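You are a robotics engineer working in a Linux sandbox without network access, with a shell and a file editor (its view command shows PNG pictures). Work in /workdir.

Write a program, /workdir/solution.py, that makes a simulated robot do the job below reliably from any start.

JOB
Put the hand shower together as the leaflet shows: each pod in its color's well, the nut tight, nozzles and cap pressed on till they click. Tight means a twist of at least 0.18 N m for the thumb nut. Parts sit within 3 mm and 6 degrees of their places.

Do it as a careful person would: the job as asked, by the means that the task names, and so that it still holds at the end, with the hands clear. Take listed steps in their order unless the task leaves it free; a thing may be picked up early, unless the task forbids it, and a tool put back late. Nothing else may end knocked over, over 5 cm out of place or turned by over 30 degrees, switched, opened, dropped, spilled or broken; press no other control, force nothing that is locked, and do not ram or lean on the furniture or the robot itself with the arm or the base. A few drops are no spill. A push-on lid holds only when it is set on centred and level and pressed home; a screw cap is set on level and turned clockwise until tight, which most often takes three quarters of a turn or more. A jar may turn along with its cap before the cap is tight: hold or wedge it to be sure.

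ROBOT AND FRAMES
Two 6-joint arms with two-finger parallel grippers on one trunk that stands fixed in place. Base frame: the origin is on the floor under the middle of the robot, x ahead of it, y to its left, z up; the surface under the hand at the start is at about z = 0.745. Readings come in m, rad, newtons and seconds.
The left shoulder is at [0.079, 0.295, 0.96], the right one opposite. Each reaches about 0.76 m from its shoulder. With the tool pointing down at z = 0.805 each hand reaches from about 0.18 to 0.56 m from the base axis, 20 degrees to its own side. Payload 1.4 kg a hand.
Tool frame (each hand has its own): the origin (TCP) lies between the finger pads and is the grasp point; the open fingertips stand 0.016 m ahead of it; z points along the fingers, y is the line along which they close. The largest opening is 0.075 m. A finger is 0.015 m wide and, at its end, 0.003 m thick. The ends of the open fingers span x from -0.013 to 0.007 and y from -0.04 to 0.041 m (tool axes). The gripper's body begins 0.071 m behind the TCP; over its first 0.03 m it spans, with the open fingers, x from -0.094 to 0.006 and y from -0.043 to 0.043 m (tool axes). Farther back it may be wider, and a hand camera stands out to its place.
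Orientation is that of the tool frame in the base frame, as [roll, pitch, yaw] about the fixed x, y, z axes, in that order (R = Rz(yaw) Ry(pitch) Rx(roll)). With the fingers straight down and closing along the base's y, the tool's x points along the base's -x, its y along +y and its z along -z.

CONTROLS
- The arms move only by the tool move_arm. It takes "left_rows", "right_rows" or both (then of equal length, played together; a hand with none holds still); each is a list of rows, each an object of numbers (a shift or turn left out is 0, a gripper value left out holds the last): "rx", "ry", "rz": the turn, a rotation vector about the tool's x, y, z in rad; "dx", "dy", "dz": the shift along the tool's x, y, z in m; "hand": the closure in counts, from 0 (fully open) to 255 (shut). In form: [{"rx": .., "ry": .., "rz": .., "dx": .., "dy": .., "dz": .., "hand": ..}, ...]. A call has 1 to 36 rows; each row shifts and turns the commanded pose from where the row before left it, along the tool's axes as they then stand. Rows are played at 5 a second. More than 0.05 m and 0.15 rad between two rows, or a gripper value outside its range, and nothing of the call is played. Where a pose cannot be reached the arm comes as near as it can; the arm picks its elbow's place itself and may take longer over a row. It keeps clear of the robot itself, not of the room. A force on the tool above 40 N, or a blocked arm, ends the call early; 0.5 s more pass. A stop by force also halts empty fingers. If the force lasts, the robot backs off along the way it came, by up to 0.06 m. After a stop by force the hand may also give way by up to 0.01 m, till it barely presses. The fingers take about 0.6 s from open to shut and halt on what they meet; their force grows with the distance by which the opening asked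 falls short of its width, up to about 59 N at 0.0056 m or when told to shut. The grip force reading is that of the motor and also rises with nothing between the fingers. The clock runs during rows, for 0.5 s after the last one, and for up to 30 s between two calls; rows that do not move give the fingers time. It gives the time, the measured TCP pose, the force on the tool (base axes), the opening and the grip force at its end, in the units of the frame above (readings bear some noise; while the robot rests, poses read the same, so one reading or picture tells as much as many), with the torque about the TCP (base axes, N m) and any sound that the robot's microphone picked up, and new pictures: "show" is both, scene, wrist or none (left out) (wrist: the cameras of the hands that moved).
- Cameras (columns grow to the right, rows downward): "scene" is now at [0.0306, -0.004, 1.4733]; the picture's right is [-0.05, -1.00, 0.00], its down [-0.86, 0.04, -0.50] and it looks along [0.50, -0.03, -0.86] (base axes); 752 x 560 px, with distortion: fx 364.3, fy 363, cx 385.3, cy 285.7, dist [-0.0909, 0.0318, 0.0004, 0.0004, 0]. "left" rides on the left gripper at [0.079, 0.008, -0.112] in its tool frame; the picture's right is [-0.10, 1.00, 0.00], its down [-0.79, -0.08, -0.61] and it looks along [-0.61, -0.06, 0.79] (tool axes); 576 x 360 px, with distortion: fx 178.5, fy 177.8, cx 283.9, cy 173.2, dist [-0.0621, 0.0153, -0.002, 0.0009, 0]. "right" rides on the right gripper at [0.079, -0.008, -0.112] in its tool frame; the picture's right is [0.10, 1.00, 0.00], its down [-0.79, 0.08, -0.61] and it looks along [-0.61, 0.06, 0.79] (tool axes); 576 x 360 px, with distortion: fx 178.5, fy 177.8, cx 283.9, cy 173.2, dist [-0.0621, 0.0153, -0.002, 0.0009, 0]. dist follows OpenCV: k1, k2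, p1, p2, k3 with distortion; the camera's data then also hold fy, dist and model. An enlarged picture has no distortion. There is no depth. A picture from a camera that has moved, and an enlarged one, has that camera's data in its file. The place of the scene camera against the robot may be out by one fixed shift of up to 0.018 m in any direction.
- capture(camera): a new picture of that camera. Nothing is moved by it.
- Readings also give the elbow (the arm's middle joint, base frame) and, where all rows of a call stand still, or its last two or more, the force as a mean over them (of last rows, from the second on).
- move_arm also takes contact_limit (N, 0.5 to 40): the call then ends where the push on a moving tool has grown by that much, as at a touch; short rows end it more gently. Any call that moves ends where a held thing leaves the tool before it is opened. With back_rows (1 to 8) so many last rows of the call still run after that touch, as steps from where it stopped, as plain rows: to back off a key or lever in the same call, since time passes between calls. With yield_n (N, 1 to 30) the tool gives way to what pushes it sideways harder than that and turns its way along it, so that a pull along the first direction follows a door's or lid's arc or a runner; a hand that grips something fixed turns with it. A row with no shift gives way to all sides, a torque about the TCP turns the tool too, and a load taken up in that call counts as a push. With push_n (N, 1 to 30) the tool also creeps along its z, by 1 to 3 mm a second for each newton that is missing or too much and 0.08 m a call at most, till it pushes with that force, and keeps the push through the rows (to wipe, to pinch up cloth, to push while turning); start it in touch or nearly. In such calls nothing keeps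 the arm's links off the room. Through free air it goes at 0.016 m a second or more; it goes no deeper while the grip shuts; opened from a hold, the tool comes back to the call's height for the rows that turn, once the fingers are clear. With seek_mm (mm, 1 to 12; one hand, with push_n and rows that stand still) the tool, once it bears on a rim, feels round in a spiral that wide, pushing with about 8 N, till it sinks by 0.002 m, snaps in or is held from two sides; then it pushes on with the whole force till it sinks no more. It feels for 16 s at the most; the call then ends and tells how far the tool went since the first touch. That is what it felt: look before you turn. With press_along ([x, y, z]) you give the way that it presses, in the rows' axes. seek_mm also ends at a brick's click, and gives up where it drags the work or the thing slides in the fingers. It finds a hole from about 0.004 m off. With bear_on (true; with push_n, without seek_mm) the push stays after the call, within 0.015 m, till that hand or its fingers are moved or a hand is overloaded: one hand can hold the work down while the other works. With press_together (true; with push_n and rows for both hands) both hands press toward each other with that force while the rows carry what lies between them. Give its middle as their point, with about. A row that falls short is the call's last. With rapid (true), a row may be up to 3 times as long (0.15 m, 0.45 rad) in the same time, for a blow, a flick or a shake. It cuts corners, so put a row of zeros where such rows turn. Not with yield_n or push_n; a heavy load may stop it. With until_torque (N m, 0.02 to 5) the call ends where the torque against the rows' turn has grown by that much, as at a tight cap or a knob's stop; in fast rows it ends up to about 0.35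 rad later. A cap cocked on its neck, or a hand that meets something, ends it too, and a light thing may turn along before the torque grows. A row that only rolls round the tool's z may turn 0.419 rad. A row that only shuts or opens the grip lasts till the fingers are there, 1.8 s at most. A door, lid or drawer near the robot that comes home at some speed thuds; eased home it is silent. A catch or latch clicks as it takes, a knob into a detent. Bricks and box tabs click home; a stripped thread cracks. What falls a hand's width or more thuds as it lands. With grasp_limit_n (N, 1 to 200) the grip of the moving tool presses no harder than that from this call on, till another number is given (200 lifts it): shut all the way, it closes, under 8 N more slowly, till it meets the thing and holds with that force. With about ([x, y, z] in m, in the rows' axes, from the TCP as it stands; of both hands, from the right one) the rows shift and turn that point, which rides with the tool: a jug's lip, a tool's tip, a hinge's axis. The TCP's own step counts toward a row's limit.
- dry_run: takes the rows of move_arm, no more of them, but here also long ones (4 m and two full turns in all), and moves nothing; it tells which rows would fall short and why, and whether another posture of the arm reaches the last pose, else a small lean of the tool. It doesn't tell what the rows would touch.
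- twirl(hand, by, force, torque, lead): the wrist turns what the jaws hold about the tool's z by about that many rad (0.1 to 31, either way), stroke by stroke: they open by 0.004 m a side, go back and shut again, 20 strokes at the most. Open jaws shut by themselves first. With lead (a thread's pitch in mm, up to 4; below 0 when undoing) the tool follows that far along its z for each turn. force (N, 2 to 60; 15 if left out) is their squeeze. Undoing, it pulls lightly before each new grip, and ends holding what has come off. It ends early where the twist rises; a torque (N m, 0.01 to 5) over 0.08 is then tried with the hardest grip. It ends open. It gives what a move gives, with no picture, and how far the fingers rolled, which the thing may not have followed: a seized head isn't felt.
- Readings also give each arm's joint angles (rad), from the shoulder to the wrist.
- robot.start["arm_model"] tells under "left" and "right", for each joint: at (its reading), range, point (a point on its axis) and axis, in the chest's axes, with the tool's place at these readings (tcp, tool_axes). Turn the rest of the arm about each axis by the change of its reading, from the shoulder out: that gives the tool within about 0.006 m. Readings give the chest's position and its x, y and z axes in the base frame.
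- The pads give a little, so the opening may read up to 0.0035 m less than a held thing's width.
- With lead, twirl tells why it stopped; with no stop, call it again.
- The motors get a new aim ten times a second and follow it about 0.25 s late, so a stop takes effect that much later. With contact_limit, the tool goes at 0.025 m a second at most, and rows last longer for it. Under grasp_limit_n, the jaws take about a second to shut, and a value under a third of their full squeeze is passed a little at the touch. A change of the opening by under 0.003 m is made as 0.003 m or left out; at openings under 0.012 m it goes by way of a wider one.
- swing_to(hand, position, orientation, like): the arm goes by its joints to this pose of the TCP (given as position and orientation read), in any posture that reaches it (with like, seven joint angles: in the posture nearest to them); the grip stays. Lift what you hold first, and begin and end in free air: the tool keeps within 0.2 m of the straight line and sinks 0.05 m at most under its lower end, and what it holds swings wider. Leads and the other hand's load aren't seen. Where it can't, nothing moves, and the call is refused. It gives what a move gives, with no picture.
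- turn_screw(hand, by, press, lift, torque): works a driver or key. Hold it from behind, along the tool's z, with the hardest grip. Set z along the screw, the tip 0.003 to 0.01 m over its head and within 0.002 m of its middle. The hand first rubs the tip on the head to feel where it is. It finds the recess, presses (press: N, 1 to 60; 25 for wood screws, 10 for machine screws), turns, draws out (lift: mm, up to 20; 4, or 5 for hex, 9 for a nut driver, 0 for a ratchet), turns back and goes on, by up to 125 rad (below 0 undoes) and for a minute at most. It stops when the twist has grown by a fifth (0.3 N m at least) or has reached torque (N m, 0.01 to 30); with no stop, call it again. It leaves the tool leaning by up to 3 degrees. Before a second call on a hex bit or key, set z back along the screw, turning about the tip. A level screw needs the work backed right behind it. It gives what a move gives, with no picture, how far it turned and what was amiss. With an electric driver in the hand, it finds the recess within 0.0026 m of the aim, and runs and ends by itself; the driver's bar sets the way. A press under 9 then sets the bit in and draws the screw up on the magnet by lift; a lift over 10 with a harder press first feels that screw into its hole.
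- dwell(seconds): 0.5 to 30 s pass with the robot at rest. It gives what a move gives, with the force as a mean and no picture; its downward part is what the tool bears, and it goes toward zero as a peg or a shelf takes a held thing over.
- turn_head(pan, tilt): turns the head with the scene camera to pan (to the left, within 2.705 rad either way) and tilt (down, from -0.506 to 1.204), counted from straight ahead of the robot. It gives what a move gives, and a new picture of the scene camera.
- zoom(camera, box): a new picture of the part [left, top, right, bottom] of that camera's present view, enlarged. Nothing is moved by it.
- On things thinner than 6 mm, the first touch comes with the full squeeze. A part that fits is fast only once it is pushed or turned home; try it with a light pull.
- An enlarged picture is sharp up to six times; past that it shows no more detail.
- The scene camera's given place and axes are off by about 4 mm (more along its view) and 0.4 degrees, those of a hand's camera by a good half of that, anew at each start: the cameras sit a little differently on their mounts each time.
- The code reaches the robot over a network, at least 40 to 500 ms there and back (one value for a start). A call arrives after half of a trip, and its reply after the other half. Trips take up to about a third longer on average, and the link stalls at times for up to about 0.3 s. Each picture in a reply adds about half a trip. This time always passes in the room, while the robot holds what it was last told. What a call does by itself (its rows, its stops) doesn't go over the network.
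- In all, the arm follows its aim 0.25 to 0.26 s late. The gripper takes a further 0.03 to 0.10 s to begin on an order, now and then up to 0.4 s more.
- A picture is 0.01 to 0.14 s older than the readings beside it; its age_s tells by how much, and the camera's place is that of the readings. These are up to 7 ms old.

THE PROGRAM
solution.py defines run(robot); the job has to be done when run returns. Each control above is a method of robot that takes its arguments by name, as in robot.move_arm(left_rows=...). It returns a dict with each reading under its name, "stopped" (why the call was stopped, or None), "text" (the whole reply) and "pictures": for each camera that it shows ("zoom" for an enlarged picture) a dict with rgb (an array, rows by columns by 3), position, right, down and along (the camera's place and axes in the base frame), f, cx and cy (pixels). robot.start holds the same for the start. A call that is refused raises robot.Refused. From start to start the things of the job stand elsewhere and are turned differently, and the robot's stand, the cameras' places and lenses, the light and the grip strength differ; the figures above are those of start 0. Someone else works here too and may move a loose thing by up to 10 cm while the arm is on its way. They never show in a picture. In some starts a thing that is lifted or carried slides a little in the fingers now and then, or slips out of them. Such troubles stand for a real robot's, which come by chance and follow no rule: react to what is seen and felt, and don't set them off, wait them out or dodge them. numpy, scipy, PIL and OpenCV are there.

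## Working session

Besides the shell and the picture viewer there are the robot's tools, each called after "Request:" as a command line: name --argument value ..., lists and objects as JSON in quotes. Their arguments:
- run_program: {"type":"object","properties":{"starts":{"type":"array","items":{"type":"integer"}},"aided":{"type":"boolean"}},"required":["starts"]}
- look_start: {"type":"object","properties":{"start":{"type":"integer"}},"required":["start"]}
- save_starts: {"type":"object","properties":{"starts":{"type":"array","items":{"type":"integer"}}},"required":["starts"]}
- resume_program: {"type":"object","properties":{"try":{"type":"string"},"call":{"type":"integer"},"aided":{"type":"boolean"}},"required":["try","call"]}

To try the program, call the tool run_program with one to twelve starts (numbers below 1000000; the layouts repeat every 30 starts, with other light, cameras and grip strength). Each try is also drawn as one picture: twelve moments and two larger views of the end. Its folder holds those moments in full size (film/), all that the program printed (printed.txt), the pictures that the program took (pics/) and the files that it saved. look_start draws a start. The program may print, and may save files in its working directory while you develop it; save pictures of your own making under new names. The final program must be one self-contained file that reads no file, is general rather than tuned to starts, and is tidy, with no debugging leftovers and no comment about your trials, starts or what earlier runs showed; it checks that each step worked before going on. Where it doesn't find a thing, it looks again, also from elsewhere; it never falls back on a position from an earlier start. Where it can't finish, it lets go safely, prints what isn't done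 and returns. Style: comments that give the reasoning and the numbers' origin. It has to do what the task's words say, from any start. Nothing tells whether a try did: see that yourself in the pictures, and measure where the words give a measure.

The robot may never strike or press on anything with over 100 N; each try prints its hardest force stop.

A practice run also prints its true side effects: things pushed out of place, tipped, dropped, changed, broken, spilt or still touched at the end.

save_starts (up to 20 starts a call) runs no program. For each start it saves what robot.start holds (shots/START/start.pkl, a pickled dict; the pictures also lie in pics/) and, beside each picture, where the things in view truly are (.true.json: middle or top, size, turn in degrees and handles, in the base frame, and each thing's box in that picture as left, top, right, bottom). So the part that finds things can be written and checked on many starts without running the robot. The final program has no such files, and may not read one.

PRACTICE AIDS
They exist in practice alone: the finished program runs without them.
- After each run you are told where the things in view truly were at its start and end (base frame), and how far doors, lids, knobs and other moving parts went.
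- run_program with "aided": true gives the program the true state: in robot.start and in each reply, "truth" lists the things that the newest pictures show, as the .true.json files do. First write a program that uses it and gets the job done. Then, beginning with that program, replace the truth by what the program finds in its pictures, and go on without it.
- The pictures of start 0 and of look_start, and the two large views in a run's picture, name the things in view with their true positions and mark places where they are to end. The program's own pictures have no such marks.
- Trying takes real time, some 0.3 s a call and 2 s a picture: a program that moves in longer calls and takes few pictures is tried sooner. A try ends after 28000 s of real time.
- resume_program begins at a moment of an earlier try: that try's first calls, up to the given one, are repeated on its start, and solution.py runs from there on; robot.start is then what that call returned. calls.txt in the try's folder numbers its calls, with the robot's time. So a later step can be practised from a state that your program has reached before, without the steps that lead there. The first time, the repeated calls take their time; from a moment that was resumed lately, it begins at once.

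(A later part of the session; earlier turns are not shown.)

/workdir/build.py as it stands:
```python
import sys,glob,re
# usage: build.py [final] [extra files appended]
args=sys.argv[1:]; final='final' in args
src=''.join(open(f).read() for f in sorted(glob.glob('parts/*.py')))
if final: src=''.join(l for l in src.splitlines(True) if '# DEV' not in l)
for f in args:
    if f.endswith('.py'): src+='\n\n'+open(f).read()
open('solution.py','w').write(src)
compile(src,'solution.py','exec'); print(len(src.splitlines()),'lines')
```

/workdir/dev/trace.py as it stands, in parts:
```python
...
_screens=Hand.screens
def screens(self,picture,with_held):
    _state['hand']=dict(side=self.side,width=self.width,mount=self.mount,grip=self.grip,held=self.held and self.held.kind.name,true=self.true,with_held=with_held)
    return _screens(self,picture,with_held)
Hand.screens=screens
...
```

Request:
run_program --starts '[5,9,32,34,37,41]' --aided true

```text
start 5: the program crashed; ended at 93 s after 34 calls; force stops 0; side effects: shw body is still touched; picture: runs/035_start5/film.png
truly, at the start (base frame, m): hand shower body middle [0.466, -0.054, 0.783], turned -99.0 degrees; white filter pod middle [0.358, 0.397, 0.758], turned 104.0 degrees; black filter pod middle [0.262, -0.125, 0.758], turned 135.0 degrees; orange filter pod middle [0.272, 0.378, 0.758], turned -178.0 degrees; spacer ring middle [0.277, 0.124, 0.754], turned 126.0 degrees; spreader plate middle [0.383, 0.272, 0.754], turned 6.0 degrees; rotor middle [0.574, 0.266, 0.752], turned 173.0 degrees; face plate middle [0.544, -0.451, 0.76], turned 84.0 degrees; spray nozzle middle [0.317, -0.047, 0.754], turned 175.0 degrees; spray nozzle middle [0.436, 0.146, 0.754], turned -12.0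 degrees; spray nozzle middle [0.327, -0.192, 0.754], turned -35.0 degrees; spray nozzle middle [0.243, -0.429, 0.754], turned -73.0 degrees; thumb nut middle [0.378, -0.222, 0.754], turned 83.0 degrees; center cap middle [0.301, -0.252, 0.752], turned -120.0 degrees; leaflet middle [0.667, -0.038, 0.878], turned -92.0 degrees
truly, at the end (base frame, m): hand shower body middle [0.458, -0.048, 0.807], turned -99.0 degrees; white filter pod middle [0.358, 0.397, 0.758], turned 104.0 degrees; black filter pod middle [0.262, -0.125, 0.758], turned 135.0 degrees; orange filter pod middle [0.272, 0.378, 0.758], turned -178.0 degrees; spacer ring middle [0.277, 0.124, 0.754], turned 126.0 degrees; spreader plate middle [0.383, 0.272, 0.754], turned 6.0 degrees; rotor middle [0.574, 0.266, 0.752], turned 173.0 degrees; face plate middle [0.544, -0.451, 0.76], turned 84.0 degrees; spray nozzle middle [0.317, -0.047, 0.754], turned 175.0 degrees; spray nozzle middle [0.436, 0.146, 0.754], turned -12.0 degrees; spray nozzle middle [0.327, -0.192, 0.754], turned -35.0 degrees; spray nozzle middle [0.243, -0.429, 0.754], turned -73.0 degrees; thumb nut middle [0.378, -0.222, 0.754], turned 83.0 degrees; center cap middle [0.301, -0.252, 0.752], turned -120.0 degrees; leaflet middle [0.667, -0.038, 0.878], turned -92.0 degrees; glass shade middle [0.32, -0.695, 0.775], turned -73.0 degrees
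Traceback (most recent call last):
  File "solution.py", line 2209, in run
    job.persist(job.survey);job.persist(job.register);job.persist(job.place_body)
                                                      ~~~~~~~~~~~^^^^^^^^^^^^^^^^
  File "solution.py", line 2195, in persist
    _persist(self,step);checkpoint(self,step.__name__+' '+(self.seats[-1].kind.name if self.seats else ''))
    ~~~~~~~~^^^^^^^^^^^
  File "solution.py", line 1724, in persist
    return step()
  File "solution.py", line 2096, in g
    try: r=f(self,*a,**k)
           ~^^^^^^^^^^^^^
  File "solution.py", line 1785, in place_body
    if self.shift(body, [target]):
       ~~~~~~~~~~^^^^^^^^^^^^^^^^
  File "solution.py", line 1625, in shift
    self.take(choice[0], part, choice[1])
    ~~~~~~~~~^^^^^^^^^^^^^^^^^^^^^^^^^^^^
  File "solution.py", line 2096, in g
    try: r=f(self,*a,**k)
           ~^^^^^^^^^^^^^
  File "solution.py", line 1569, in take
    self.check_hold(hand)
    ~~~~~~~~~~~~~~~^^^^^^
  File "solution.py", line 1536, in check_hold
    found = found or hand.feel(hand.look(around(hand.carried, kind, 9 * MM)), 2.5 * MM, scenery)
                     ~~~~~~~~~^^^^^^^^^^^^^^^^^^^^^^^^^^^^^^^^^^^^^^^^^^^^^^^^^^^^^^^^^^^^^^^^^^
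  File "solution.py", line 2096, in g
    try: r=f(self,*a,**k)
           ~^^^^^^^^^^^^^
  File "solution.py", line 1182, in feel
    screens = self.screens(picture, with_held=False, scenery=scenery)
TypeError: screens() got an unexpected keyword argument 'scenery'

start 9: the program crashed; ended at 89 s after 34 calls; force stops 0; side effects: shw nozzle0 is still touched; picture: runs/035_start9/film.png
truly, at the start (base frame, m): hand shower body middle [0.462, -0.106, 0.783], turned -99.0 degrees; white filter pod middle [0.558, 0.304, 0.758], turned -170.0 degrees; black filter pod middle [0.495, 0.187, 0.758], turned 93.0 degrees; orange filter pod middle [0.307, -0.086, 0.758], turned -137.0 degrees; spacer ring middle [0.394, 0.125, 0.754], turned 169.0 degrees; spreader plate middle [0.357, 0.356, 0.754], turned 163.0 degrees; rotor middle [0.247, 0.171, 0.752], turned 99.0 degrees; face plate middle [0.513, -0.363, 0.76], turned 99.0 degrees; spray nozzle middle [0.32, -0.003, 0.754], turned -56.0 degrees; spray nozzle middle [0.263, -0.422, 0.754], turned -44.0 degrees; spray nozzle middle [0.28, 0.04, 0.754], turned 7.0 degrees; spray nozzle middle [0.277, -0.186, 0.754], turned -53.0 degrees; thumb nut middle [0.319, -0.235, 0.754], turned -15.0 degrees; center cap middle [0.571, -0.005, 0.752], turned 165.0 degrees
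truly, at the end (base frame, m): hand shower body middle [0.462, -0.106, 0.783], turned -99.0 degrees; white filter pod middle [0.558, 0.304, 0.758], turned -170.0 degrees; black filter pod middle [0.495, 0.187, 0.758], turned 93.0 degrees; orange filter pod middle [0.307, -0.086, 0.758], turned -137.0 degrees; spacer ring middle [0.394, 0.125, 0.754], turned 169.0 degrees; spreader plate middle [0.357, 0.356, 0.754], turned 163.0 degrees; rotor middle [0.247, 0.171, 0.752], turned 99.0 degrees; face plate middle [0.513, -0.363, 0.76], turned 99.0 degrees; spray nozzle middle [0.32, -0.003, 0.799], turned -56.0 degrees; spray nozzle middle [0.263, -0.422, 0.754], turned -44.0 degrees; spray nozzle middle [0.28, 0.04, 0.754], turned 7.0 degrees; spray nozzle middle [0.277, -0.186, 0.754], turned -53.0 degrees; thumb nut middle [0.319, -0.235, 0.754], turned -15.0 degrees; center cap middle [0.571, -0.005, 0.752], turned 165.0 degrees; glass shade middle [0.32, -0.695, 0.775], turned -73.0 degrees; leaflet middle [0.723, 0.009, 0.878], turned -95.0 degrees
Traceback (most recent call last):
  File "solution.py", line 2209, in run
    job.persist(job.survey);job.persist(job.register);job.persist(job.place_body)
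                                                      ~~~~~~~~~~~^^^^^^^^^^^^^^^^
  File "solution.py", line 2195, in persist
    _persist(self,step);checkpoint(self,step.__name__+' '+(self.seats[-1].kind.name if self.seats else ''))
    ~~~~~~~~^^^^^^^^^^^
  File "solution.py", line 1724, in persist
    return step()
  File "solution.py", line 2096, in g
    try: r=f(self,*a,**k)
           ~^^^^^^^^^^^^^
  File "solution.py", line 1784, in place_body
    self.ferry(part, self.hands, [there.tubes()])
    ~~~~~~~~~~^^^^^^^^^^^^^^^^^^^^^^^^^^^^^^^^^^^
  File "solution.py", line 2096, in g
    try: r=f(self,*a,**k)
           ~^^^^^^^^^^^^^
  File "solution.py", line 1666, in ferry
    if not any(self.shift(part, self.free_spots(part, hands, keep_off, tilt)) for tilt in tilts):
           ~~~^^^^^^^^^^^^^^^^^^^^^^^^^^^^^^^^^^^^^^^^^^^^^^^^^^^^^^^^^^^^^^^^^^^^^^^^^^^^^^^^^^
  File "solution.py", line 1666, in <genexpr>
    if not any(self.shift(part, self.free_spots(part, hands, keep_off, tilt)) for tilt in tilts):
               ~~~~~~~~~~^^^^^^^^^^^^^^^^^^^^^^^^^^^^^^^^^^^^^^^^^^^^^^^^^^^^
  File "solution.py", line 1625, in shift
    self.take(choice[0], part, choice[1])
    ~~~~~~~~~^^^^^^^^^^^^^^^^^^^^^^^^^^^^
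  File "solution.py", line 2096, in g
    try: r=f(self,*a,**k)
           ~^^^^^^^^^^^^^
  File "solution.py", line 1569, in take
    self.check_hold(hand)
    ~~~~~~~~~~~~~~~^^^^^^
  File "solution.py", line 1536, in check_hold
    found = found or hand.feel(hand.look(around(hand.carried, kind, 9 * MM)), 2.5 * MM, scenery)
                     ~~~~~~~~~^^^^^^^^^^^^^^^^^^^^^^^^^^^^^^^^^^^^^^^^^^^^^^^^^^^^^^^^^^^^^^^^^^
  File "solution.py", line 2096, in g
    try: r=f(self,*a,**k)
           ~^^^^^^^^^^^^^
  File "solution.py", line 1182, in feel
    screens = self.screens(picture, with_held=False, scenery=scenery)
TypeError: screens() got an unexpected keyword argument 'scenery'

start 32: the program crashed; ended at 81 s after 35 calls; force stops 0; side effects: shw body is still touched; picture: runs/035_start32/film.png
truly, at the start (base frame, m): hand shower body middle [0.515, -0.021, 0.783], turned -84.0 degrees; white filter pod middle [0.273, 0.134, 0.758], turned 12.0 degrees; black filter pod middle [0.251, -0.074, 0.758], turned -8.0 degrees; orange filter pod middle [0.353, 0.454, 0.758], turned -110.0 degrees; spacer ring middle [0.533, 0.233, 0.754], turned 104.0 degrees; spreader plate middle [0.275, 0.234, 0.754], turned 96.0 degrees; rotor middle [0.525, 0.426, 0.752], turned 5.0 degrees; face plate middle [0.527, -0.282, 0.76], turned -180.0 degrees; spray nozzle middle [0.298, -0.046, 0.754], turned 163.0 degrees; spray nozzle middle [0.364, -0.276, 0.754], turned 62.0 degrees; spray nozzle middle [0.354, 0.128, 0.754], turned 104.0 degrees; spray nozzle middle [0.356, -0.207, 0.754], turned 27.0 degrees; thumb nut middle [0.396, -0.022, 0.754], turned -5.0 degrees; center cap middle [0.26, -0.235, 0.752], turned -161.0 degrees
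truly, at the end (base frame, m): hand shower body middle [0.505, -0.015, 0.805], turned -84.0 degrees; white filter pod middle [0.273, 0.134, 0.758], turned 12.0 degrees; black filter pod middle [0.251, -0.074, 0.758], turned -8.0 degrees; orange filter pod middle [0.353, 0.454, 0.758], turned -110.0 degrees; spacer ring middle [0.533, 0.233, 0.754], turned 104.0 degrees; spreader plate middle [0.275, 0.234, 0.754], turned 96.0 degrees; rotor middle [0.525, 0.426, 0.752], turned 5.0 degrees; face plate middle [0.527, -0.282, 0.76], turned -180.0 degrees; spray nozzle middle [0.298, -0.046, 0.754], turned 163.0 degrees; spray nozzle middle [0.364, -0.276, 0.754], turned 62.0 degrees; spray nozzle middle [0.354, 0.128, 0.754], turned 104.0 degrees; spray nozzle middle [0.356, -0.207, 0.754], turned 27.0 degrees; thumb nut middle [0.396, -0.022, 0.754], turned -5.0 degrees; center cap middle [0.26, -0.235, 0.752], turned -161.0 degrees; leaflet middle [0.751, 0.044, 0.878], turned -92.0 degrees; glass shade middle [0.32, -0.595, 0.775], turned -73.0 degrees
Traceback (most recent call last):
  File "solution.py", line 2209, in run
    job.persist(job.survey);job.persist(job.register);job.persist(job.place_body)
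                                                      ~~~~~~~~~~~^^^^^^^^^^^^^^^^
  File "solution.py", line 2195, in persist
    _persist(self,step);checkpoint(self,step.__name__+' '+(self.seats[-1].kind.name if self.seats else ''))
    ~~~~~~~~^^^^^^^^^^^
  File "solution.py", line 1724, in persist
    return step()
  File "solution.py", line 2096, in g
    try: r=f(self,*a,**k)
           ~^^^^^^^^^^^^^
  File "solution.py", line 1785, in place_body
    if self.shift(body, [target]):
       ~~~~~~~~~~^^^^^^^^^^^^^^^^
  File "solution.py", line 1625, in shift
    self.take(choice[0], part, choice[1])
    ~~~~~~~~~^^^^^^^^^^^^^^^^^^^^^^^^^^^^
  File "solution.py", line 2096, in g
    try: r=f(self,*a,**k)
           ~^^^^^^^^^^^^^
  File "solution.py", line 1569, in take
    self.check_hold(hand)
    ~~~~~~~~~~~~~~~^^^^^^
  File "solution.py", line 1536, in check_hold
    found = found or hand.feel(hand.look(around(hand.carried, kind, 9 * MM)), 2.5 * MM, scenery)
                     ~~~~~~~~~^^^^^^^^^^^^^^^^^^^^^^^^^^^^^^^^^^^^^^^^^^^^^^^^^^^^^^^^^^^^^^^^^^
  File "solution.py", line 2096, in g
    try: r=f(self,*a,**k)
           ~^^^^^^^^^^^^^
  File "solution.py", line 1182, in feel
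    screens = self.screens(picture, with_held=False, scenery=scenery)
TypeError: screens() got an unexpected keyword argument 'scenery'

start 34: the program crashed; ended at 85 s after 35 calls; force stops 0; side effects: shw pod black is still touched; picture: runs/035_start34/film.png
truly, at the start (base frame, m): hand shower body middle [0.559, -0.088, 0.783], turned -96.0 degrees; white filter pod middle [0.447, 0.175, 0.758], turned 75.0 degrees; black filter pod middle [0.347, -0.023, 0.758], turned 151.0 degrees; orange filter pod middle [0.366, 0.034, 0.758], turned 61.0 degrees; spacer ring middle [0.576, 0.172, 0.754], turned -127.0 degrees; spreader plate middle [0.4, 0.288, 0.754], turned -154.0 degrees; rotor middle [0.515, 0.309, 0.752], turned -78.0 degrees; face plate middle [0.571, -0.405, 0.76], turned -28.0 degrees; spray nozzle middle [0.42, 0.083, 0.754], turned -26.0 degrees; spray nozzle middle [0.393, -0.257, 0.754], turned -145.0 degrees; spray nozzle middle [0.4, -0.206, 0.754], turned 70.0 degrees; spray nozzle middle [0.406, -0.332, 0.754], turned 138.0 degrees; thumb nut middle [0.456, -0.246, 0.754], turned 124.0 degrees; center cap middle [0.443, -0.094, 0.752], turned 124.0 degrees
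truly, at the end (base frame, m): hand shower body middle [0.559, -0.088, 0.783], turned -96.0 degrees; white filter pod middle [0.447, 0.175, 0.758], turned 75.0 degrees; black filter pod middle [0.346, -0.023, 0.802], turned 151.0 degrees; orange filter pod middle [0.366, 0.034, 0.758], turned 61.0 degrees; spacer ring middle [0.576, 0.172, 0.754], turned -127.0 degrees; spreader plate middle [0.4, 0.288, 0.754], turned -154.0 degrees; rotor middle [0.515, 0.309, 0.752], turned -78.0 degrees; face plate middle [0.571, -0.405, 0.76], turned -28.0 degrees; spray nozzle middle [0.42, 0.083, 0.754], turned -26.0 degrees; spray nozzle middle [0.393, -0.257, 0.754], turned -145.0 degrees; spray nozzle middle [0.4, -0.206, 0.754], turned 70.0 degrees; spray nozzle middle [0.406, -0.332, 0.754], turned 138.0 degrees; thumb nut middle [0.456, -0.246, 0.754], turned 124.0 degrees; center cap middle [0.443, -0.094, 0.752], turned 124.0 degrees; glass shade middle [0.42, -0.695, 0.775], turned -73.0 degrees
Traceback (most recent call last):
  File "solution.py", line 2209, in run
    job.persist(job.survey);job.persist(job.register);job.persist(job.place_body)
                                                      ~~~~~~~~~~~^^^^^^^^^^^^^^^^
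  File "solution.py", line 2195, in persist
    _persist(self,step);checkpoint(self,step.__name__+' '+(self.seats[-1].kind.name if self.seats else ''))
    ~~~~~~~~^^^^^^^^^^^
  File "solution.py", line 1724, in persist
    return step()
  File "solution.py", line 2096, in g
    try: r=f(self,*a,**k)
           ~^^^^^^^^^^^^^
  File "solution.py", line 1784, in place_body
    self.ferry(part, self.hands, [there.tubes()])
    ~~~~~~~~~~^^^^^^^^^^^^^^^^^^^^^^^^^^^^^^^^^^^
  File "solution.py", line 2096, in g
    try: r=f(self,*a,**k)
           ~^^^^^^^^^^^^^
  File "solution.py", line 1666, in ferry
    if not any(self.shift(part, self.free_spots(part, hands, keep_off, tilt)) for tilt in tilts):
           ~~~^^^^^^^^^^^^^^^^^^^^^^^^^^^^^^^^^^^^^^^^^^^^^^^^^^^^^^^^^^^^^^^^^^^^^^^^^^^^^^^^^^
  File "solution.py", line 1666, in <genexpr>
    if not any(self.shift(part, self.free_spots(part, hands, keep_off, tilt)) for tilt in tilts):
               ~~~~~~~~~~^^^^^^^^^^^^^^^^^^^^^^^^^^^^^^^^^^^^^^^^^^^^^^^^^^^^
  File "solution.py", line 1625, in shift
    self.take(choice[0], part, choice[1])
    ~~~~~~~~~^^^^^^^^^^^^^^^^^^^^^^^^^^^^
  File "solution.py", line 2096, in g
    try: r=f(self,*a,**k)
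           ~^^^^^^^^^^^^^
  File "solution.py", line 1569, in take
    self.check_hold(hand)
    ~~~~~~~~~~~~~~~^^^^^^
  File "solution.py", line 1536, in check_hold
    found = found or hand.feel(hand.look(around(hand.carried, kind, 9 * MM)), 2.5 * MM, scenery)
                     ~~~~~~~~~^^^^^^^^^^^^^^^^^^^^^^^^^^^^^^^^^^^^^^^^^^^^^^^^^^^^^^^^^^^^^^^^^^
  File "solution.py", line 2096, in g
    try: r=f(self,*a,**k)
           ~^^^^^^^^^^^^^
  File "solution.py", line 1182, in feel
    screens = self.screens(picture, with_held=False, scenery=scenery)
TypeError: screens() got an unexpected keyword argument 'scenery'

start 37: the program crashed; ended at 77 s after 33 calls; force stops 0; side effects: shw rotor is still touched; picture: runs/035_start37/film.png
truly, at the start (base frame, m): hand shower body middle [0.498, -0.218, 0.783], turned -88.0 degrees; white filter pod middle [0.571, 0.184, 0.758], turned 135.0 degrees; black filter pod middle [0.387, 0.183, 0.758], turned 178.0 degrees; orange filter pod middle [0.41, 0.1, 0.758], turned 76.0 degrees; spacer ring middle [0.543, 0.023, 0.754], turned 122.0 degrees; spreader plate middle [0.425, 0.295, 0.754], turned 103.0 degrees; rotor middle [0.336, -0.029, 0.752], turned -24.0 degrees; face plate middle [0.41, -0.475, 0.76], turned -133.0 degrees; spray nozzle middle [0.342, 0.109, 0.754], turned -178.0 degrees; spray nozzle middle [0.283, -0.102, 0.754], turned -37.0 degrees; spray nozzle middle [0.653, -0.376, 0.754], turned -86.0 degrees; spray nozzle middle [0.587, -0.218, 0.754], turned 82.0 degrees; thumb nut middle [0.405, -0.18, 0.754], turned -27.0 degrees; center cap middle [0.306, -0.268, 0.752], turned -137.0 degrees
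truly, at the end (base frame, m): hand shower body middle [0.498, -0.218, 0.783], turned -88.0 degrees; white filter pod middle [0.571, 0.184, 0.758], turned 135.0 degrees; black filter pod middle [0.387, 0.183, 0.758], turned 178.0 degrees; orange filter pod middle [0.41, 0.1, 0.758], turned 76.0 degrees; spacer ring middle [0.543, 0.023, 0.754], turned 122.0 degrees; spreader plate middle [0.425, 0.295, 0.754], turned 103.0 degrees; rotor middle [0.337, -0.028, 0.798], turned -24.0 degrees; face plate middle [0.41, -0.475, 0.76], turned -133.0 degrees; spray nozzle middle [0.342, 0.109, 0.754], turned -178.0 degrees; spray nozzle middle [0.283, -0.102, 0.754], turned -37.0 degrees; spray nozzle middle [0.653, -0.376, 0.754], turned -86.0 degrees; spray nozzle middle [0.587, -0.218, 0.754], turned 82.0 degrees; thumb nut middle [0.405, -0.18, 0.754], turned -27.0 degrees; center cap middle [0.306, -0.268, 0.752], turned -137.0 degrees; leaflet middle [0.791, -0.078, 0.878], turned -85.0 degrees
Traceback (most recent call last):
  File "solution.py", line 2209, in run
    job.persist(job.survey);job.persist(job.register);job.persist(job.place_body)
                                                      ~~~~~~~~~~~^^^^^^^^^^^^^^^^
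  File "solution.py", line 2195, in persist
    _persist(self,step);checkpoint(self,step.__name__+' '+(self.seats[-1].kind.name if self.seats else ''))
    ~~~~~~~~^^^^^^^^^^^
  File "solution.py", line 1724, in persist
    return step()
  File "solution.py", line 2096, in g
    try: r=f(self,*a,**k)
           ~^^^^^^^^^^^^^
  File "solution.py", line 1784, in place_body
    self.ferry(part, self.hands, [there.tubes()])
    ~~~~~~~~~~^^^^^^^^^^^^^^^^^^^^^^^^^^^^^^^^^^^
  File "solution.py", line 2096, in g
    try: r=f(self,*a,**k)
           ~^^^^^^^^^^^^^
  File "solution.py", line 1666, in ferry
    if not any(self.shift(part, self.free_spots(part, hands, keep_off, tilt)) for tilt in tilts):
           ~~~^^^^^^^^^^^^^^^^^^^^^^^^^^^^^^^^^^^^^^^^^^^^^^^^^^^^^^^^^^^^^^^^^^^^^^^^^^^^^^^^^^
  File "solution.py", line 1666, in <genexpr>
    if not any(self.shift(part, self.free_spots(part, hands, keep_off, tilt)) for tilt in tilts):
               ~~~~~~~~~~^^^^^^^^^^^^^^^^^^^^^^^^^^^^^^^^^^^^^^^^^^^^^^^^^^^^
  File "solution.py", line 1625, in shift
    self.take(choice[0], part, choice[1])
    ~~~~~~~~~^^^^^^^^^^^^^^^^^^^^^^^^^^^^
  File "solution.py", line 2096, in g
    try: r=f(self,*a,**k)
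           ~^^^^^^^^^^^^^
  File "solution.py", line 1569, in take
    self.check_hold(hand)
    ~~~~~~~~~~~~~~~^^^^^^
  File "solution.py", line 1536, in check_hold
    found = found or hand.feel(hand.look(around(hand.carried, kind, 9 * MM)), 2.5 * MM, scenery)
                     ~~~~~~~~~^^^^^^^^^^^^^^^^^^^^^^^^^^^^^^^^^^^^^^^^^^^^^^^^^^^^^^^^^^^^^^^^^^
  File "solution.py", line 2096, in g
    try: r=f(self,*a,**k)
           ~^^^^^^^^^^^^^
  File "solution.py", line 1182, in feel
    screens = self.screens(picture, with_held=False, scenery=scenery)
TypeError: screens() got an unexpected keyword argument 'scenery'

start 41: the program crashed; ended at 76 s after 33 calls; force stops 0; side effects: shw cap is still touched; picture: runs/035_start41/film.png
truly, at the start (base frame, m): hand shower body middle [0.54, -0.004, 0.783], turned -85.0 degrees; white filter pod middle [0.55, 0.426, 0.758], turned 102.0 degrees; black filter pod middle [0.428, -0.062, 0.758], turned 167.0 degrees; orange filter pod middle [0.376, 0.457, 0.758], turned -179.0 degrees; spacer ring middle [0.603, 0.268, 0.754], turned 102.0 degrees; spreader plate middle [0.687, 0.41, 0.754], turned 153.0 degrees; rotor middle [0.42, 0.128, 0.752], turned -116.0 degrees; face plate middle [0.691, -0.272, 0.76], turned -97.0 degrees; spray nozzle middle [0.639, -0.104, 0.754], turned -89.0 degrees; spray nozzle middle [0.358, 0.076, 0.754], turned -108.0 degrees; spray nozzle middle [0.429, -0.277, 0.754], turned -109.0 degrees; spray nozzle middle [0.358, -0.175, 0.754], turned -34.0 degrees; thumb nut middle [0.338, -0.081, 0.754], turned -12.0 degrees; center cap middle [0.408, 0.004, 0.752], turned -176.0 degrees
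truly, at the end (base frame, m): hand shower body middle [0.54, -0.004, 0.783], turned -85.0 degrees; white filter pod middle [0.55, 0.426, 0.758], turned 102.0 degrees; black filter pod middle [0.428, -0.062, 0.758], turned 167.0 degrees; orange filter pod middle [0.376, 0.457, 0.758], turned -179.0 degrees; spacer ring middle [0.603, 0.268, 0.754], turned 102.0 degrees; spreader plate middle [0.687, 0.41, 0.754], turned 153.0 degrees; rotor middle [0.42, 0.128, 0.752], turned -116.0 degrees; face plate middle [0.691, -0.272, 0.76], turned -97.0 degrees; spray nozzle middle [0.639, -0.104, 0.754], turned -89.0 degrees; spray nozzle middle [0.358, 0.076, 0.754], turned -108.0 degrees; spray nozzle middle [0.429, -0.277, 0.754], turned -109.0 degrees; spray nozzle middle [0.358, -0.175, 0.754], turned -34.0 degrees; thumb nut middle [0.338, -0.081, 0.754], turned -12.0 degrees; center cap middle [0.407, 0.004, 0.797], turned -176.0 degrees; glass shade middle [0.42, -0.595, 0.775], turned -73.0 degrees; leaflet middle [0.822, 0.044, 0.878], turned -88.0 degrees
Traceback (most recent call last):
  File "solution.py", line 2209, in run
    job.persist(job.survey);job.persist(job.register);job.persist(job.place_body)
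                                                      ~~~~~~~~~~~^^^^^^^^^^^^^^^^
  File "solution.py", line 2195, in persist
    _persist(self,step);checkpoint(self,step.__name__+' '+(self.seats[-1].kind.name if self.seats else ''))
    ~~~~~~~~^^^^^^^^^^^
  File "solution.py", line 1724, in persist
    return step()
  File "solution.py", line 2096, in g
    try: r=f(self,*a,**k)
           ~^^^^^^^^^^^^^
  File "solution.py", line 1784, in place_body
    self.ferry(part, self.hands, [there.tubes()])
    ~~~~~~~~~~^^^^^^^^^^^^^^^^^^^^^^^^^^^^^^^^^^^
  File "solution.py", line 2096, in g
    try: r=f(self,*a,**k)
           ~^^^^^^^^^^^^^
  File "solution.py", line 1666, in ferry
    if not any(self.shift(part, self.free_spots(part, hands, keep_off, tilt)) for tilt in tilts):
           ~~~^^^^^^^^^^^^^^^^^^^^^^^^^^^^^^^^^^^^^^^^^^^^^^^^^^^^^^^^^^^^^^^^^^^^^^^^^^^^^^^^^^
  File "solution.py", line 1666, in <genexpr>
    if not any(self.shift(part, self.free_spots(part, hands, keep_off, tilt)) for tilt in tilts):
               ~~~~~~~~~~^^^^^^^^^^^^^^^^^^^^^^^^^^^^^^^^^^^^^^^^^^^^^^^^^^^^
  File "solution.py", line 1625, in shift
    self.take(choice[0], part, choice[1])
    ~~~~~~~~~^^^^^^^^^^^^^^^^^^^^^^^^^^^^
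  File "solution.py", line 2096, in g
    try: r=f(self,*a,**k)
           ~^^^^^^^^^^^^^
  File "solution.py", line 1569, in take
    self.check_hold(hand)
    ~~~~~~~~~~~~~~~^^^^^^
  File "solution.py", line 1536, in check_hold
    found = found or hand.feel(hand.look(around(hand.carried, kind, 9 * MM)), 2.5 * MM, scenery)
                     ~~~~~~~~~^^^^^^^^^^^^^^^^^^^^^^^^^^^^^^^^^^^^^^^^^^^^^^^^^^^^^^^^^^^^^^^^^^
  File "solution.py", line 2096, in g
    try: r=f(self,*a,**k)
           ~^^^^^^^^^^^^^
  File "solution.py", line 1182, in feel
    screens = self.screens(picture, with_held=False, scenery=scenery)
TypeError: screens() got an unexpected keyword argument 'scenery'
```

```bash
cd /workdir && sed -i 's/^def screens(self,picture,with_held):/def screens(self,picture,with_held,**k):/; s/return _screens(self,picture,with_held)/return _screens(self,picture,with_held,**k)/' dev/trace.py && python3 build.py dev/trace.py dev/e40.py
```

```text
2243 lines
```

Request:
run_program --starts '[5,9,32,34]' --aided true

```text
start 5: the program ran to its end; ended at 2184 s after 891 calls; force stops 0; side effects: none; picture: runs/036_start5/film.png
truly, at the start (base frame, m): hand shower body middle [0.466, -0.054, 0.783], turned -99.0 degrees; white filter pod middle [0.358, 0.397, 0.758], turned 104.0 degrees; black filter pod middle [0.262, -0.125, 0.758], turned 135.0 degrees; orange filter pod middle [0.272, 0.378, 0.758], turned -178.0 degrees; spacer ring middle [0.277, 0.124, 0.754], turned 126.0 degrees; spreader plate middle [0.383, 0.272, 0.754], turned 6.0 degrees; rotor middle [0.574, 0.266, 0.752], turned 173.0 degrees; face plate middle [0.544, -0.451, 0.76], turned 84.0 degrees; spray nozzle middle [0.317, -0.047, 0.754], turned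 175.0 degrees; spray nozzle middle [0.436, 0.146, 0.754], turned -12.0 degrees; spray nozzle middle [0.327, -0.192, 0.754], turned -35.0 degrees; spray nozzle middle [0.243, -0.429, 0.754], turned -73.0 degrees; thumb nut middle [0.378, -0.222, 0.754], turned 83.0 degrees; center cap middle [0.301, -0.252, 0.752], turned -120.0 degrees; leaflet middle [0.667, -0.038, 0.878], turned -92.0 degrees
truly, at the end (base frame, m): hand shower body middle [0.438, -0.083, 0.783], turned -82.0 degrees; white filter pod middle [0.456, -0.005, 0.764], turned 73.0 degrees; black filter pod middle [0.411, 0.013, 0.764], turned -135.0 degrees; orange filter pod middle [0.417, -0.035, 0.764], turned -121.0 degrees; spacer ring middle [0.428, -0.009, 0.771], turned 108.0 degrees; spreader plate middle [0.428, -0.01, 0.786], turned -128.0 degrees; rotor middle [0.428, -0.01, 0.787], turned 127.0 degrees; face plate middle [0.428, -0.009, 0.796], turned 9.0 degrees; spray nozzle middle [0.462, -0.004, 0.801], turned 70.0 degrees; spray nozzle middle [0.422, 0.025, 0.802], turned 32.0 degrees; spray nozzle middle [0.393, -0.015, 0.802], turned -52.0 degrees; spray nozzle middle [0.245, -0.459, 0.754], turned 173.0 degrees; thumb nut middle [0.428, -0.009, 0.82], turned 37.0 degrees; center cap middle [0.432, -0.314, 0.752], turned -52.0 degrees; glass shade middle [0.32, -0.695, 0.775], turned -73.0 degrees; glass shade middle [0.495, -0.635, 0.775], turned -90.0 degrees
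tipped [('white filter pod', 90, [0.404, 0.411]), ('spray nozzle', 180, [0.263, -0.47]), ('center cap', 180, [0.432, -0.314])]
Trouble: the white pod is not in the fingers.
Trouble: the thumb nut is not in the fingers.
Trouble: stopped in row 6 (left hand): the held thing left the tool; the commanded pose is now the measured one.
Seen: the nozzle lies 180 degrees from upright.
Trouble: the nozzle cannot be set down as it is held.
Trouble: the nozzle does not go home.
Seen: the nozzle lies 180 degrees from upright.
Seen: the nozzle lies 180 degrees from upright.
Trouble: the nozzle cannot be set down as it is held.
Trouble: the nozzle cannot be set down as it is held.
Trouble: the nozzle does not go home.
Seen: the nozzle lies 180 degrees from upright.
Seen: the nozzle lies 180 degrees from upright.
hopeless nozzle

start 9: the program ran to its end; ended at 1548 s after 652 calls; force stops 0; side effects: none; picture: runs/036_start9/film.png
truly, at the start (base frame, m): hand shower body middle [0.462, -0.106, 0.783], turned -99.0 degrees; white filter pod middle [0.558, 0.304, 0.758], turned -170.0 degrees; black filter pod middle [0.495, 0.187, 0.758], turned 93.0 degrees; orange filter pod middle [0.307, -0.086, 0.758], turned -137.0 degrees; spacer ring middle [0.394, 0.125, 0.754], turned 169.0 degrees; spreader plate middle [0.357, 0.356, 0.754], turned 163.0 degrees; rotor middle [0.247, 0.171, 0.752], turned 99.0 degrees; face plate middle [0.513, -0.363, 0.76], turned 99.0 degrees; spray nozzle middle [0.32, -0.003, 0.754], turned -56.0 degrees; spray nozzle middle [0.263, -0.422, 0.754], turned -44.0 degrees; spray nozzle middle [0.28, 0.04, 0.754], turned 7.0 degrees; spray nozzle middle [0.277, -0.186, 0.754], turned -53.0 degrees; thumb nut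 middle [0.319, -0.235, 0.754], turned -15.0 degrees; center cap middle [0.571, -0.005, 0.752], turned 165.0 degrees
truly, at the end (base frame, m): hand shower body middle [0.377, -0.092, 0.783], turned -84.0 degrees; white filter pod middle [0.396, -0.015, 0.764], turned 100.0 degrees; black filter pod middle [0.352, 0.004, 0.764], turned 48.0 degrees; orange filter pod middle [0.357, -0.044, 0.764], turned -9.0 degrees; spacer ring middle [0.368, -0.019, 0.771], turned 171.0 degrees; spreader plate middle [0.367, -0.018, 0.786], turned 98.0 degrees; rotor middle [0.367, -0.018, 0.787], turned 159.0 degrees; face plate middle [0.368, -0.018, 0.796], turned -173.0 degrees; spray nozzle middle [0.333, -0.022, 0.801], turned -130.0 degrees; spray nozzle middle [0.403, -0.014, 0.802], turned -44.0 degrees; spray nozzle middle [0.364, 0.017, 0.802], turned 9.0 degrees; spray nozzle middle [0.372, -0.053, 0.802], turned 10.0 degrees; thumb nut middle [0.368, -0.018, 0.82], turned -91.0 degrees; center cap middle [0.368, -0.018, 0.831], turned -179.0 degrees; glass shade middle [0.32, -0.695, 0.775], turned -73.0 degrees; glass shade middle [0.495, -0.635, 0.775], turned -90.0 degrees
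tipped [('orange filter pod', 88, [0.244, -0.102]), ('thumb nut', 180, [0.428, -0.245])]
DONE

start 32: the program ran to its end; ended at 1644 s after 730 calls; force stops 0; side effects: none; picture: runs/036_start32/film.png
truly, at the start (base frame, m): hand shower body middle [0.515, -0.021, 0.783], turned -84.0 degrees; white filter pod middle [0.273, 0.134, 0.758], turned 12.0 degrees; black filter pod middle [0.251, -0.074, 0.758], turned -8.0 degrees; orange filter pod middle [0.353, 0.454, 0.758], turned -110.0 degrees; spacer ring middle [0.533, 0.233, 0.754], turned 104.0 degrees; spreader plate middle [0.275, 0.234, 0.754], turned 96.0 degrees; rotor middle [0.525, 0.426, 0.752], turned 5.0 degrees; face plate middle [0.527, -0.282, 0.76], turned -180.0 degrees; spray nozzle middle [0.298, -0.046, 0.754], turned 163.0 degrees; spray nozzle middle [0.364, -0.276, 0.754], turned 62.0 degrees; spray nozzle middle [0.354, 0.128, 0.754], turned 104.0 degrees; spray nozzle middle [0.356, -0.207, 0.754], turned 27.0 degrees; thumb nut middle [0.396, -0.022, 0.754], turned -5.0 degrees; center cap middle [0.26, -0.235, 0.752], turned -161.0 degrees
truly, at the end (base frame, m): hand shower body middle [0.332, -0.01, 0.783], turned -76.0 degrees; white filter pod middle [0.34, 0.069, 0.764], turned 71.0 degrees; black filter pod middle [0.294, 0.082, 0.764], turned 3.0 degrees; orange filter pod middle [0.305, 0.035, 0.764], turned 122.0 degrees; spacer ring middle [0.313, 0.062, 0.771], turned 61.0 degrees; spreader plate middle [0.313, 0.062, 0.786], turned 65.0 degrees; rotor middle [0.312, 0.062, 0.787], turned -113.0 degrees; face plate middle [0.313, 0.062, 0.796], turned 15.0 degrees; spray nozzle middle [0.322, 0.028, 0.801], turned -108.0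 degrees; spray nozzle middle [0.304, 0.096, 0.802], turned -144.0 degrees; spray nozzle middle [0.279, 0.053, 0.801], turned -15.0 degrees; spray nozzle middle [0.347, 0.071, 0.802], turned -31.0 degrees; thumb nut middle [0.313, 0.062, 0.82], turned 86.0 degrees; center cap middle [0.295, -0.1, 0.752], turned 52.0 degrees; glass shade middle [0.32, -0.595, 0.775], turned -73.0 degrees; glass shade middle [0.495, -0.535, 0.775], turned -90.0 degrees
Trouble: the body is not where it was.
tipped [('orange filter pod', 88, [0.406, 0.473]), ('center cap', 180, [0.498, -0.402])]
Seen: the orange pod lies 90 degrees from upright.
Seen: the cap lies 180 degrees from upright.
Seen: the cap lies 180 degrees from upright.
Trouble: the cap cannot be set down as it is held.
Seen: the cap lies 180 degrees from upright.
Trouble: the cap is not where it was.
Seen: the cap lies 180 degrees from upright.
Trouble: the cap is not where it was.
Seen: the cap lies 180 degrees from upright.
Trouble: something is under the cap.
Seen: the cap lies 180 degrees from upright.
hopeless cap

start 34: the program ran to its end; ended at 1742 s after 754 calls; force stops 0; side effects: none; picture: runs/036_start34/film.png
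truly, at the start (base frame, m): hand shower body middle [0.559, -0.088, 0.783], turned -96.0 degrees; white filter pod middle [0.447, 0.175, 0.758], turned 75.0 degrees; black filter pod middle [0.347, -0.023, 0.758], turned 151.0 degrees; orange filter pod middle [0.366, 0.034, 0.758], turned 61.0 degrees; spacer ring middle [0.576, 0.172, 0.754], turned -127.0 degrees; spreader plate middle [0.4, 0.288, 0.754], turned -154.0 degrees; rotor middle [0.515, 0.309, 0.752], turned -78.0 degrees; face plate middle [0.571, -0.405, 0.76], turned -28.0 degrees; spray nozzle middle [0.42, 0.083, 0.754], turned -26.0 degrees; spray nozzle middle [0.393, -0.257, 0.754], turned -145.0 degrees; spray nozzle middle [0.4, -0.206, 0.754], turned 70.0 degrees; spray nozzle middle [0.406, -0.332, 0.754], turned 138.0 degrees; thumb nut middle [0.456, -0.246, 0.754], turned 124.0 degrees; center cap middle [0.443, -0.094, 0.752], turned 124.0 degrees
truly, at the end (base frame, m): hand shower body middle [0.349, -0.081, 0.783], turned -96.0 degrees; white filter pod middle [0.384, -0.011, 0.764], turned 77.0 degrees; black filter pod middle [0.345, 0.018, 0.764], turned 109.0 degrees; orange filter pod middle [0.34, -0.031, 0.764], turned 113.0 degrees; spacer ring middle [0.356, -0.007, 0.771], turned 134.0 degrees; spreader plate middle [0.356, -0.007, 0.786], turned 161.0 degrees; rotor middle [0.356, -0.007, 0.787], turned -123.0 degrees; face plate middle [0.357, -0.007, 0.796], turned -4.0 degrees; spray nozzle middle [0.359, 0.028, 0.802], turned -86.0 degrees; spray nozzle middle [0.354, -0.042, 0.801], turned -165.0 degrees; spray nozzle middle [0.322, -0.005, 0.802], turned 51.0 degrees; spray nozzle middle [0.392, -0.01, 0.802], turned 108.0 degrees; thumb nut middle [0.357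, -0.007, 0.82], turned -34.0 degrees; center cap middle [0.357, -0.007, 0.831], turned 139.0 degrees; glass shade middle [0.42, -0.695, 0.775], turned -73.0 degrees
tipped [('orange filter pod', 90, [0.41, 0.166]), ('spray nozzle', 88, [0.406, -0.278]), ('thumb nut', 90, [0.523, -0.24])]
Trouble: the thumb nut cannot be set down as it is held.
DONE
```

```bash
cd /workdir; n=$(grep -n "assemble$" runs/036_start32/log.txt | tail -12 | head -1 | cut -d: -f1); awk '/CHECKPOINT assemble nozzle/{c++} c>=4' runs/036_start32/log.txt | grep -vE "measure|inch|busyness" | cut -c1-170 | head -110
```

```text
596  1267  CHECKPOINT assemble nozzle
596  1267  assemble
596  1267   take right cap@[ 511.4 -411.8] (-0.2427,0,1)
596  1267    approach right cap@[ 511.4 -411.8] [ 512.4 -412.1   19.5]
598  1280     travel right to [ 512.4 -412.1   57.5] tcp[ 513.7 -409.4   56.2] F[ 4.8 -0.6  0.0] Mz -0.04 w 29.6
600  1282     recognise True 180 -0
600  1282    !! approach Tipped('the cap lies 180 degrees from upright')
600  1282   !! take Tipped('the cap lies 180 degrees from upright')
600  1282  !! assemble Tipped('the cap lies 180 degrees from upright')
600  1282  PRINT Seen: the cap lies 180 degrees from upright.
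600  1282  assemble
600  1282   ferry cap@[ 506.0 -404.3]/180 (left)
600  1282    take right cap@[ 506.0 -404.3]/180 (-0.2289,0.8727,1)
600  1282     approach right cap@[ 506.0 -404.3]/180 [ 499.2 -402.7   17.4]
601  1296      travel right to [ 455.1 -392.5   55.4] tcp[ 451.2 -389.8   50.3] F[-0.2 -0.2 -1.8] Mz 0.00 w 39.5
603  1297      recognise False 180 0
604  1304     move to [ 499.9 -405.8   17.4] tcp[ 499.9 -403.0   16.2] F[-0.3  0.0 -0.1] Mz -0.03 w 39.5
606  1307     move to [ 498.9 -407.6   18.3] tcp[ 498.8 -402.9   16.6] F[ 0.3  0.5 -0.1] Mz -0.04 w 39.5
609  1312     shut tcp[ 497.5 -405.8   16.5] F[-0.5  0.3 -0.3] Mz 0.00 w 23.8
610  1315     move to [ 497.5 -405.8   61.5] tcp[ 501.2 -404.7   66.2] foot[ 509.5 -406.7   64.2] lean 179.4 F[ 0.1 -0.5 -0.8] Mz 0.06 w 23.8
611  1315     feel q0.59 dx [-0.1  0.1  0.5  0.0 -0.0 -0.4] grip [-4.1  0.2  8.3]
611  1315    put right T[ 290.0 -110.0]/90
612  1323     travel right to [ 285.0 -101.0   71.4] tcp[ 283.7 -102.5   70.8] foot[ 284.5 -104.7   61.9] lean 89.7 F[-0.6 -1.0 -0.3] Mz 0.02 w 23.8
613  1323     feel q0.13 dx [ 4.1  0.4  7.0 -0.0  0.7  0.0] grip [-2.8  0.0  6.8]
614  1326     move to [ 284.8 -100.9   27.5] tcp[285.4 -99.3  26.5] foot[ 286.5 -101.4   19.5] lean 90.3 F[-1.1 -1.5  1.7] Mz 0.01 w 23.8
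615  1328     move to [ 284.8 -100.9   14.5] tcp[284.9 -98.8  24.5] foot[ 286.0 -100.9   17.5] lean 90.0 F[-0.8 -0.6 10.1] Mz -0.21 w 23.8
618  1332     move to [286.5 -96.6  63.6] tcp[287.4 -95.2  65.3] F[-0.3 -1.7  0.6] Mz 0.00 w 32.7
619  1332     recognise True 180 -60
619  1332    !! put Tipped('the cap lies 180 degrees from upright')
619  1332   !! ferry Tipped('the cap lies 180 degrees from upright')
619  1332  !! assemble Tipped('the cap lies 180 degrees from upright')
619  1332  PRINT Seen: the cap lies 180 degrees from upright.
619  1332  assemble
619  1332   ferry cap@[ 293.7 -113.4]/180 (left)
619  1332    take right cap@[ 293.7 -113.4]/180 (2.478,0.8727,1)
619  1332     approach right cap@[ 293.7 -113.4]/180 [ 292.8 -120.4   17.4]
620  1354      travel right to [ 286.6 -165.2   55.4] tcp[ 282.4 -164.5   50.3] F[-0.3 -0.2 -2.1] Mz 0.03 w 32.7
622  1355      recognise False 180 -60
623  1364     move to [ 295.3 -120.3   17.4] tcp[ 296.2 -120.0   16.7] F[-0.4 -1.0 -1.5] Mz -0.01 w 38.8
625  1365     shut tcp[ 297.6 -119.8   16.6] F[ 0.3 -0.7 -0.3] Mz 0.02 w 23.6
626  1367     move to [ 297.6 -119.8   61.6] tcp[ 301.9 -118.6   66.5] foot[ 302.8 -112.4   64.5] lean 178.8 F[-0.7 -0.4 -0.3] Mz 0.01 w 23.6
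627  1367     feel q0.45 dx [ 0.9  0.3 -1.3  0.1  0.2 -1.2] grip [-1.6  0.4  4.8]
627  1367    put right T[ 245.0 -125.0]/90
627  1367    !! put Trouble('the cap cannot be set down as it is held')
627  1367   !! ferry Trouble('the cap cannot be set down as it is held')
627  1367  !! assemble Trouble('the cap cannot be set down as it is held')
627  1367  PRINT Trouble: the cap cannot be set down as it is held.
627  1367  withdraw
628  1370   move to [ 300.8 -118.4  121.6] tcp[ 305.4 -117.3  126.9] foot[ 305.8 -112.6  125.1] lean 177.1 F[-1.0  0.1  1.0] Mz 0.02 w 23.6
628  1370   put right T[ 296.0 -113.3]/180
629  1372    travel right to [ 294.5 -117.8   66.4] tcp[ 292.6 -117.7   65.2] foot[ 294.1 -113.2   63.2] lean 179.0 F[ 1.3 -0.6 -1.5] Mz 0.03 w 23.6
630  1372    feel q0.51 dx [ 0.8 -0.3 -0.7  0.1 -0.3 -1.2] grip [-0.7  0.2  4.1]
631  1374    move to [ 294.7 -116.6   24.6] tcp[ 291.5 -117.7   21.1] foot[ 292.7 -114.4   19.0] lean 178.7 F[ 0.1 -0.5  1.7] Mz 0.04 w 23.6
632  1376    move to [ 294.7 -116.6   11.6] tcp[ 297.0 -111.9   15.4] foot[ 298.2 -108.5   13.5] lean 178.4 F[-0.7 -0.7  6.2] Mz -0.03 w 23.6
635  1380    move to [ 297.4 -111.3   53.7] tcp[ 301.9 -109.4   58.5] F[-0.6 -0.8  1.4] Mz 0.02 w 32.7
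636  1380    recognise False 180 106
636  1380  survey
644  1393   find  2 body@[321.4  62.3] cap@[ 303.4 -117.0]
644  1393  assemble
644  1393   take left cap@[ 303.4 -117.0] (-0.02801,0,1)
644  1393    approach left cap@[ 303.4 -117.0] [ 304.4 -117.1   19.5]
646  1417     travel left to [ 304.4 -117.1   57.5] tcp[ 305.3 -117.5   61.3] F[-0.1  0.4  0.2] Mz 0.00 w 29.5
648  1418     recognise True 180 -0
648  1418    !! approach Tipped('the cap lies 180 degrees from upright')
648  1418   !! take Tipped('the cap lies 180 degrees from upright')
648  1418  !! assemble Tipped('the cap lies 180 degrees from upright')
648  1418  PRINT Seen: the cap lies 180 degrees from upright.
648  1418  assemble
648  1418   ferry cap@[ 301.6 -119.0]/180 (left)
648  1418    take left cap@[ 301.6 -119.0]/180 (-2.13,0.8727,1)
648  1418     approach left cap@[ 301.6 -119.0]/180 [ 305.4 -113.0   17.4]
649  1439      travel left to [329.4 -74.6  55.4] tcp[326.2 -73.3  51.8] F[-1.8  0.6 -0.1] Mz 0.05 w 39.3
651  1440      recognise False 180 -0
652  1448     move to [ 308.3 -113.9   17.4] tcp[ 309.0 -114.7   20.6] F[ 0.6 -0.8 -0.6] Mz -0.02 w 39.3
653  1448    !! take Trouble('the cap is not where it was')
653  1448   !! ferry Trouble('the cap is not where it was')
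653  1448  !! assemble Trouble('the cap is not where it was')
653  1448  PRINT Trouble: the cap is not where it was.
653  1448  withdraw
656  1453   move to [ 309.3 -114.4  119.9] tcp[ 310.6 -115.8  121.1] F[ 0.3 -0.5  1.2] Mz -0.02 w 48.5
656  1453  survey
665  1463   find  2 body@[321.4  62.3] cap@[ 303.4 -117.0]
665  1463  assemble
665  1463   take left cap@[ 303.4 -117.0] (-2.119,0,1)
665  1463    approach left cap@[ 303.4 -117.0] [ 302.9 -117.9   19.5]
668  1487     travel left to [ 302.9 -117.9   57.5] tcp[ 303.5 -119.5   60.9] F[-0.1 -0.1  0.1] Mz 0.00 w 48.5
670  1488     recognise True 180 -0
670  1488    !! approach Tipped('the cap lies 180 degrees from upright')
670  1488   !! take Tipped('the cap lies 180 degrees from upright')
670  1488  !! assemble Tipped('the cap lies 180 degrees from upright')
670  1488  PRINT Seen: the cap lies 180 degrees from upright.
670  1488  assemble
670  1488   ferry cap@[ 301.8 -117.7]/180 (left)
670  1488    take left cap@[ 301.8 -117.7]/180 (-2.132,0.8727,1)
670  1488     approach left cap@[ 301.8 -117.7]/180 [ 305.5 -111.7   17.4]
671  1505      travel left to [329.6 -73.4  55.4] tcp[325.2 -72.1  51.4] F[-1.5  0.5 -0.3] Mz 0.01 w 39.3
673  1506      recognise False 180 -0
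674  1514     move to [ 307.6 -111.4   17.4] tcp[ 307.6 -111.7   18.6] F[-0.3  0.3  0.3] Mz 0.00 w 39.3
675  1514    !! take Trouble('the cap is not where it was')
675  1514   !! ferry Trouble('the cap is not where it was')
675  1514  !! assemble Trouble('the cap is not where it was')
675  1514  PRINT Trouble: the cap is not where it was.
675  1514  withdraw
678  1519   move to [ 307.7 -111.4  119.9] tcp[ 308.7 -112.4  120.7] F[-1.2  1.8 -0.5] Mz 0.00 w 48.5
678  1519  survey
687  1529   find  2 body@[321.4  62.3] cap@[ 303.4 -117.0]
687  1529  assemble
687  1529   take right cap@[ 303.4 -117.0] (0.62,0,1)
687  1529    approach right cap@[ 303.4 -117.0] [ 304.2 -116.5   19.5]
689  1550     travel right to [ 304.2 -116.5   57.5] tcp[ 303.0 -118.1   58.0] F[ 0.1 -1.1 -1.0] Mz -0.02 w 32.7
```

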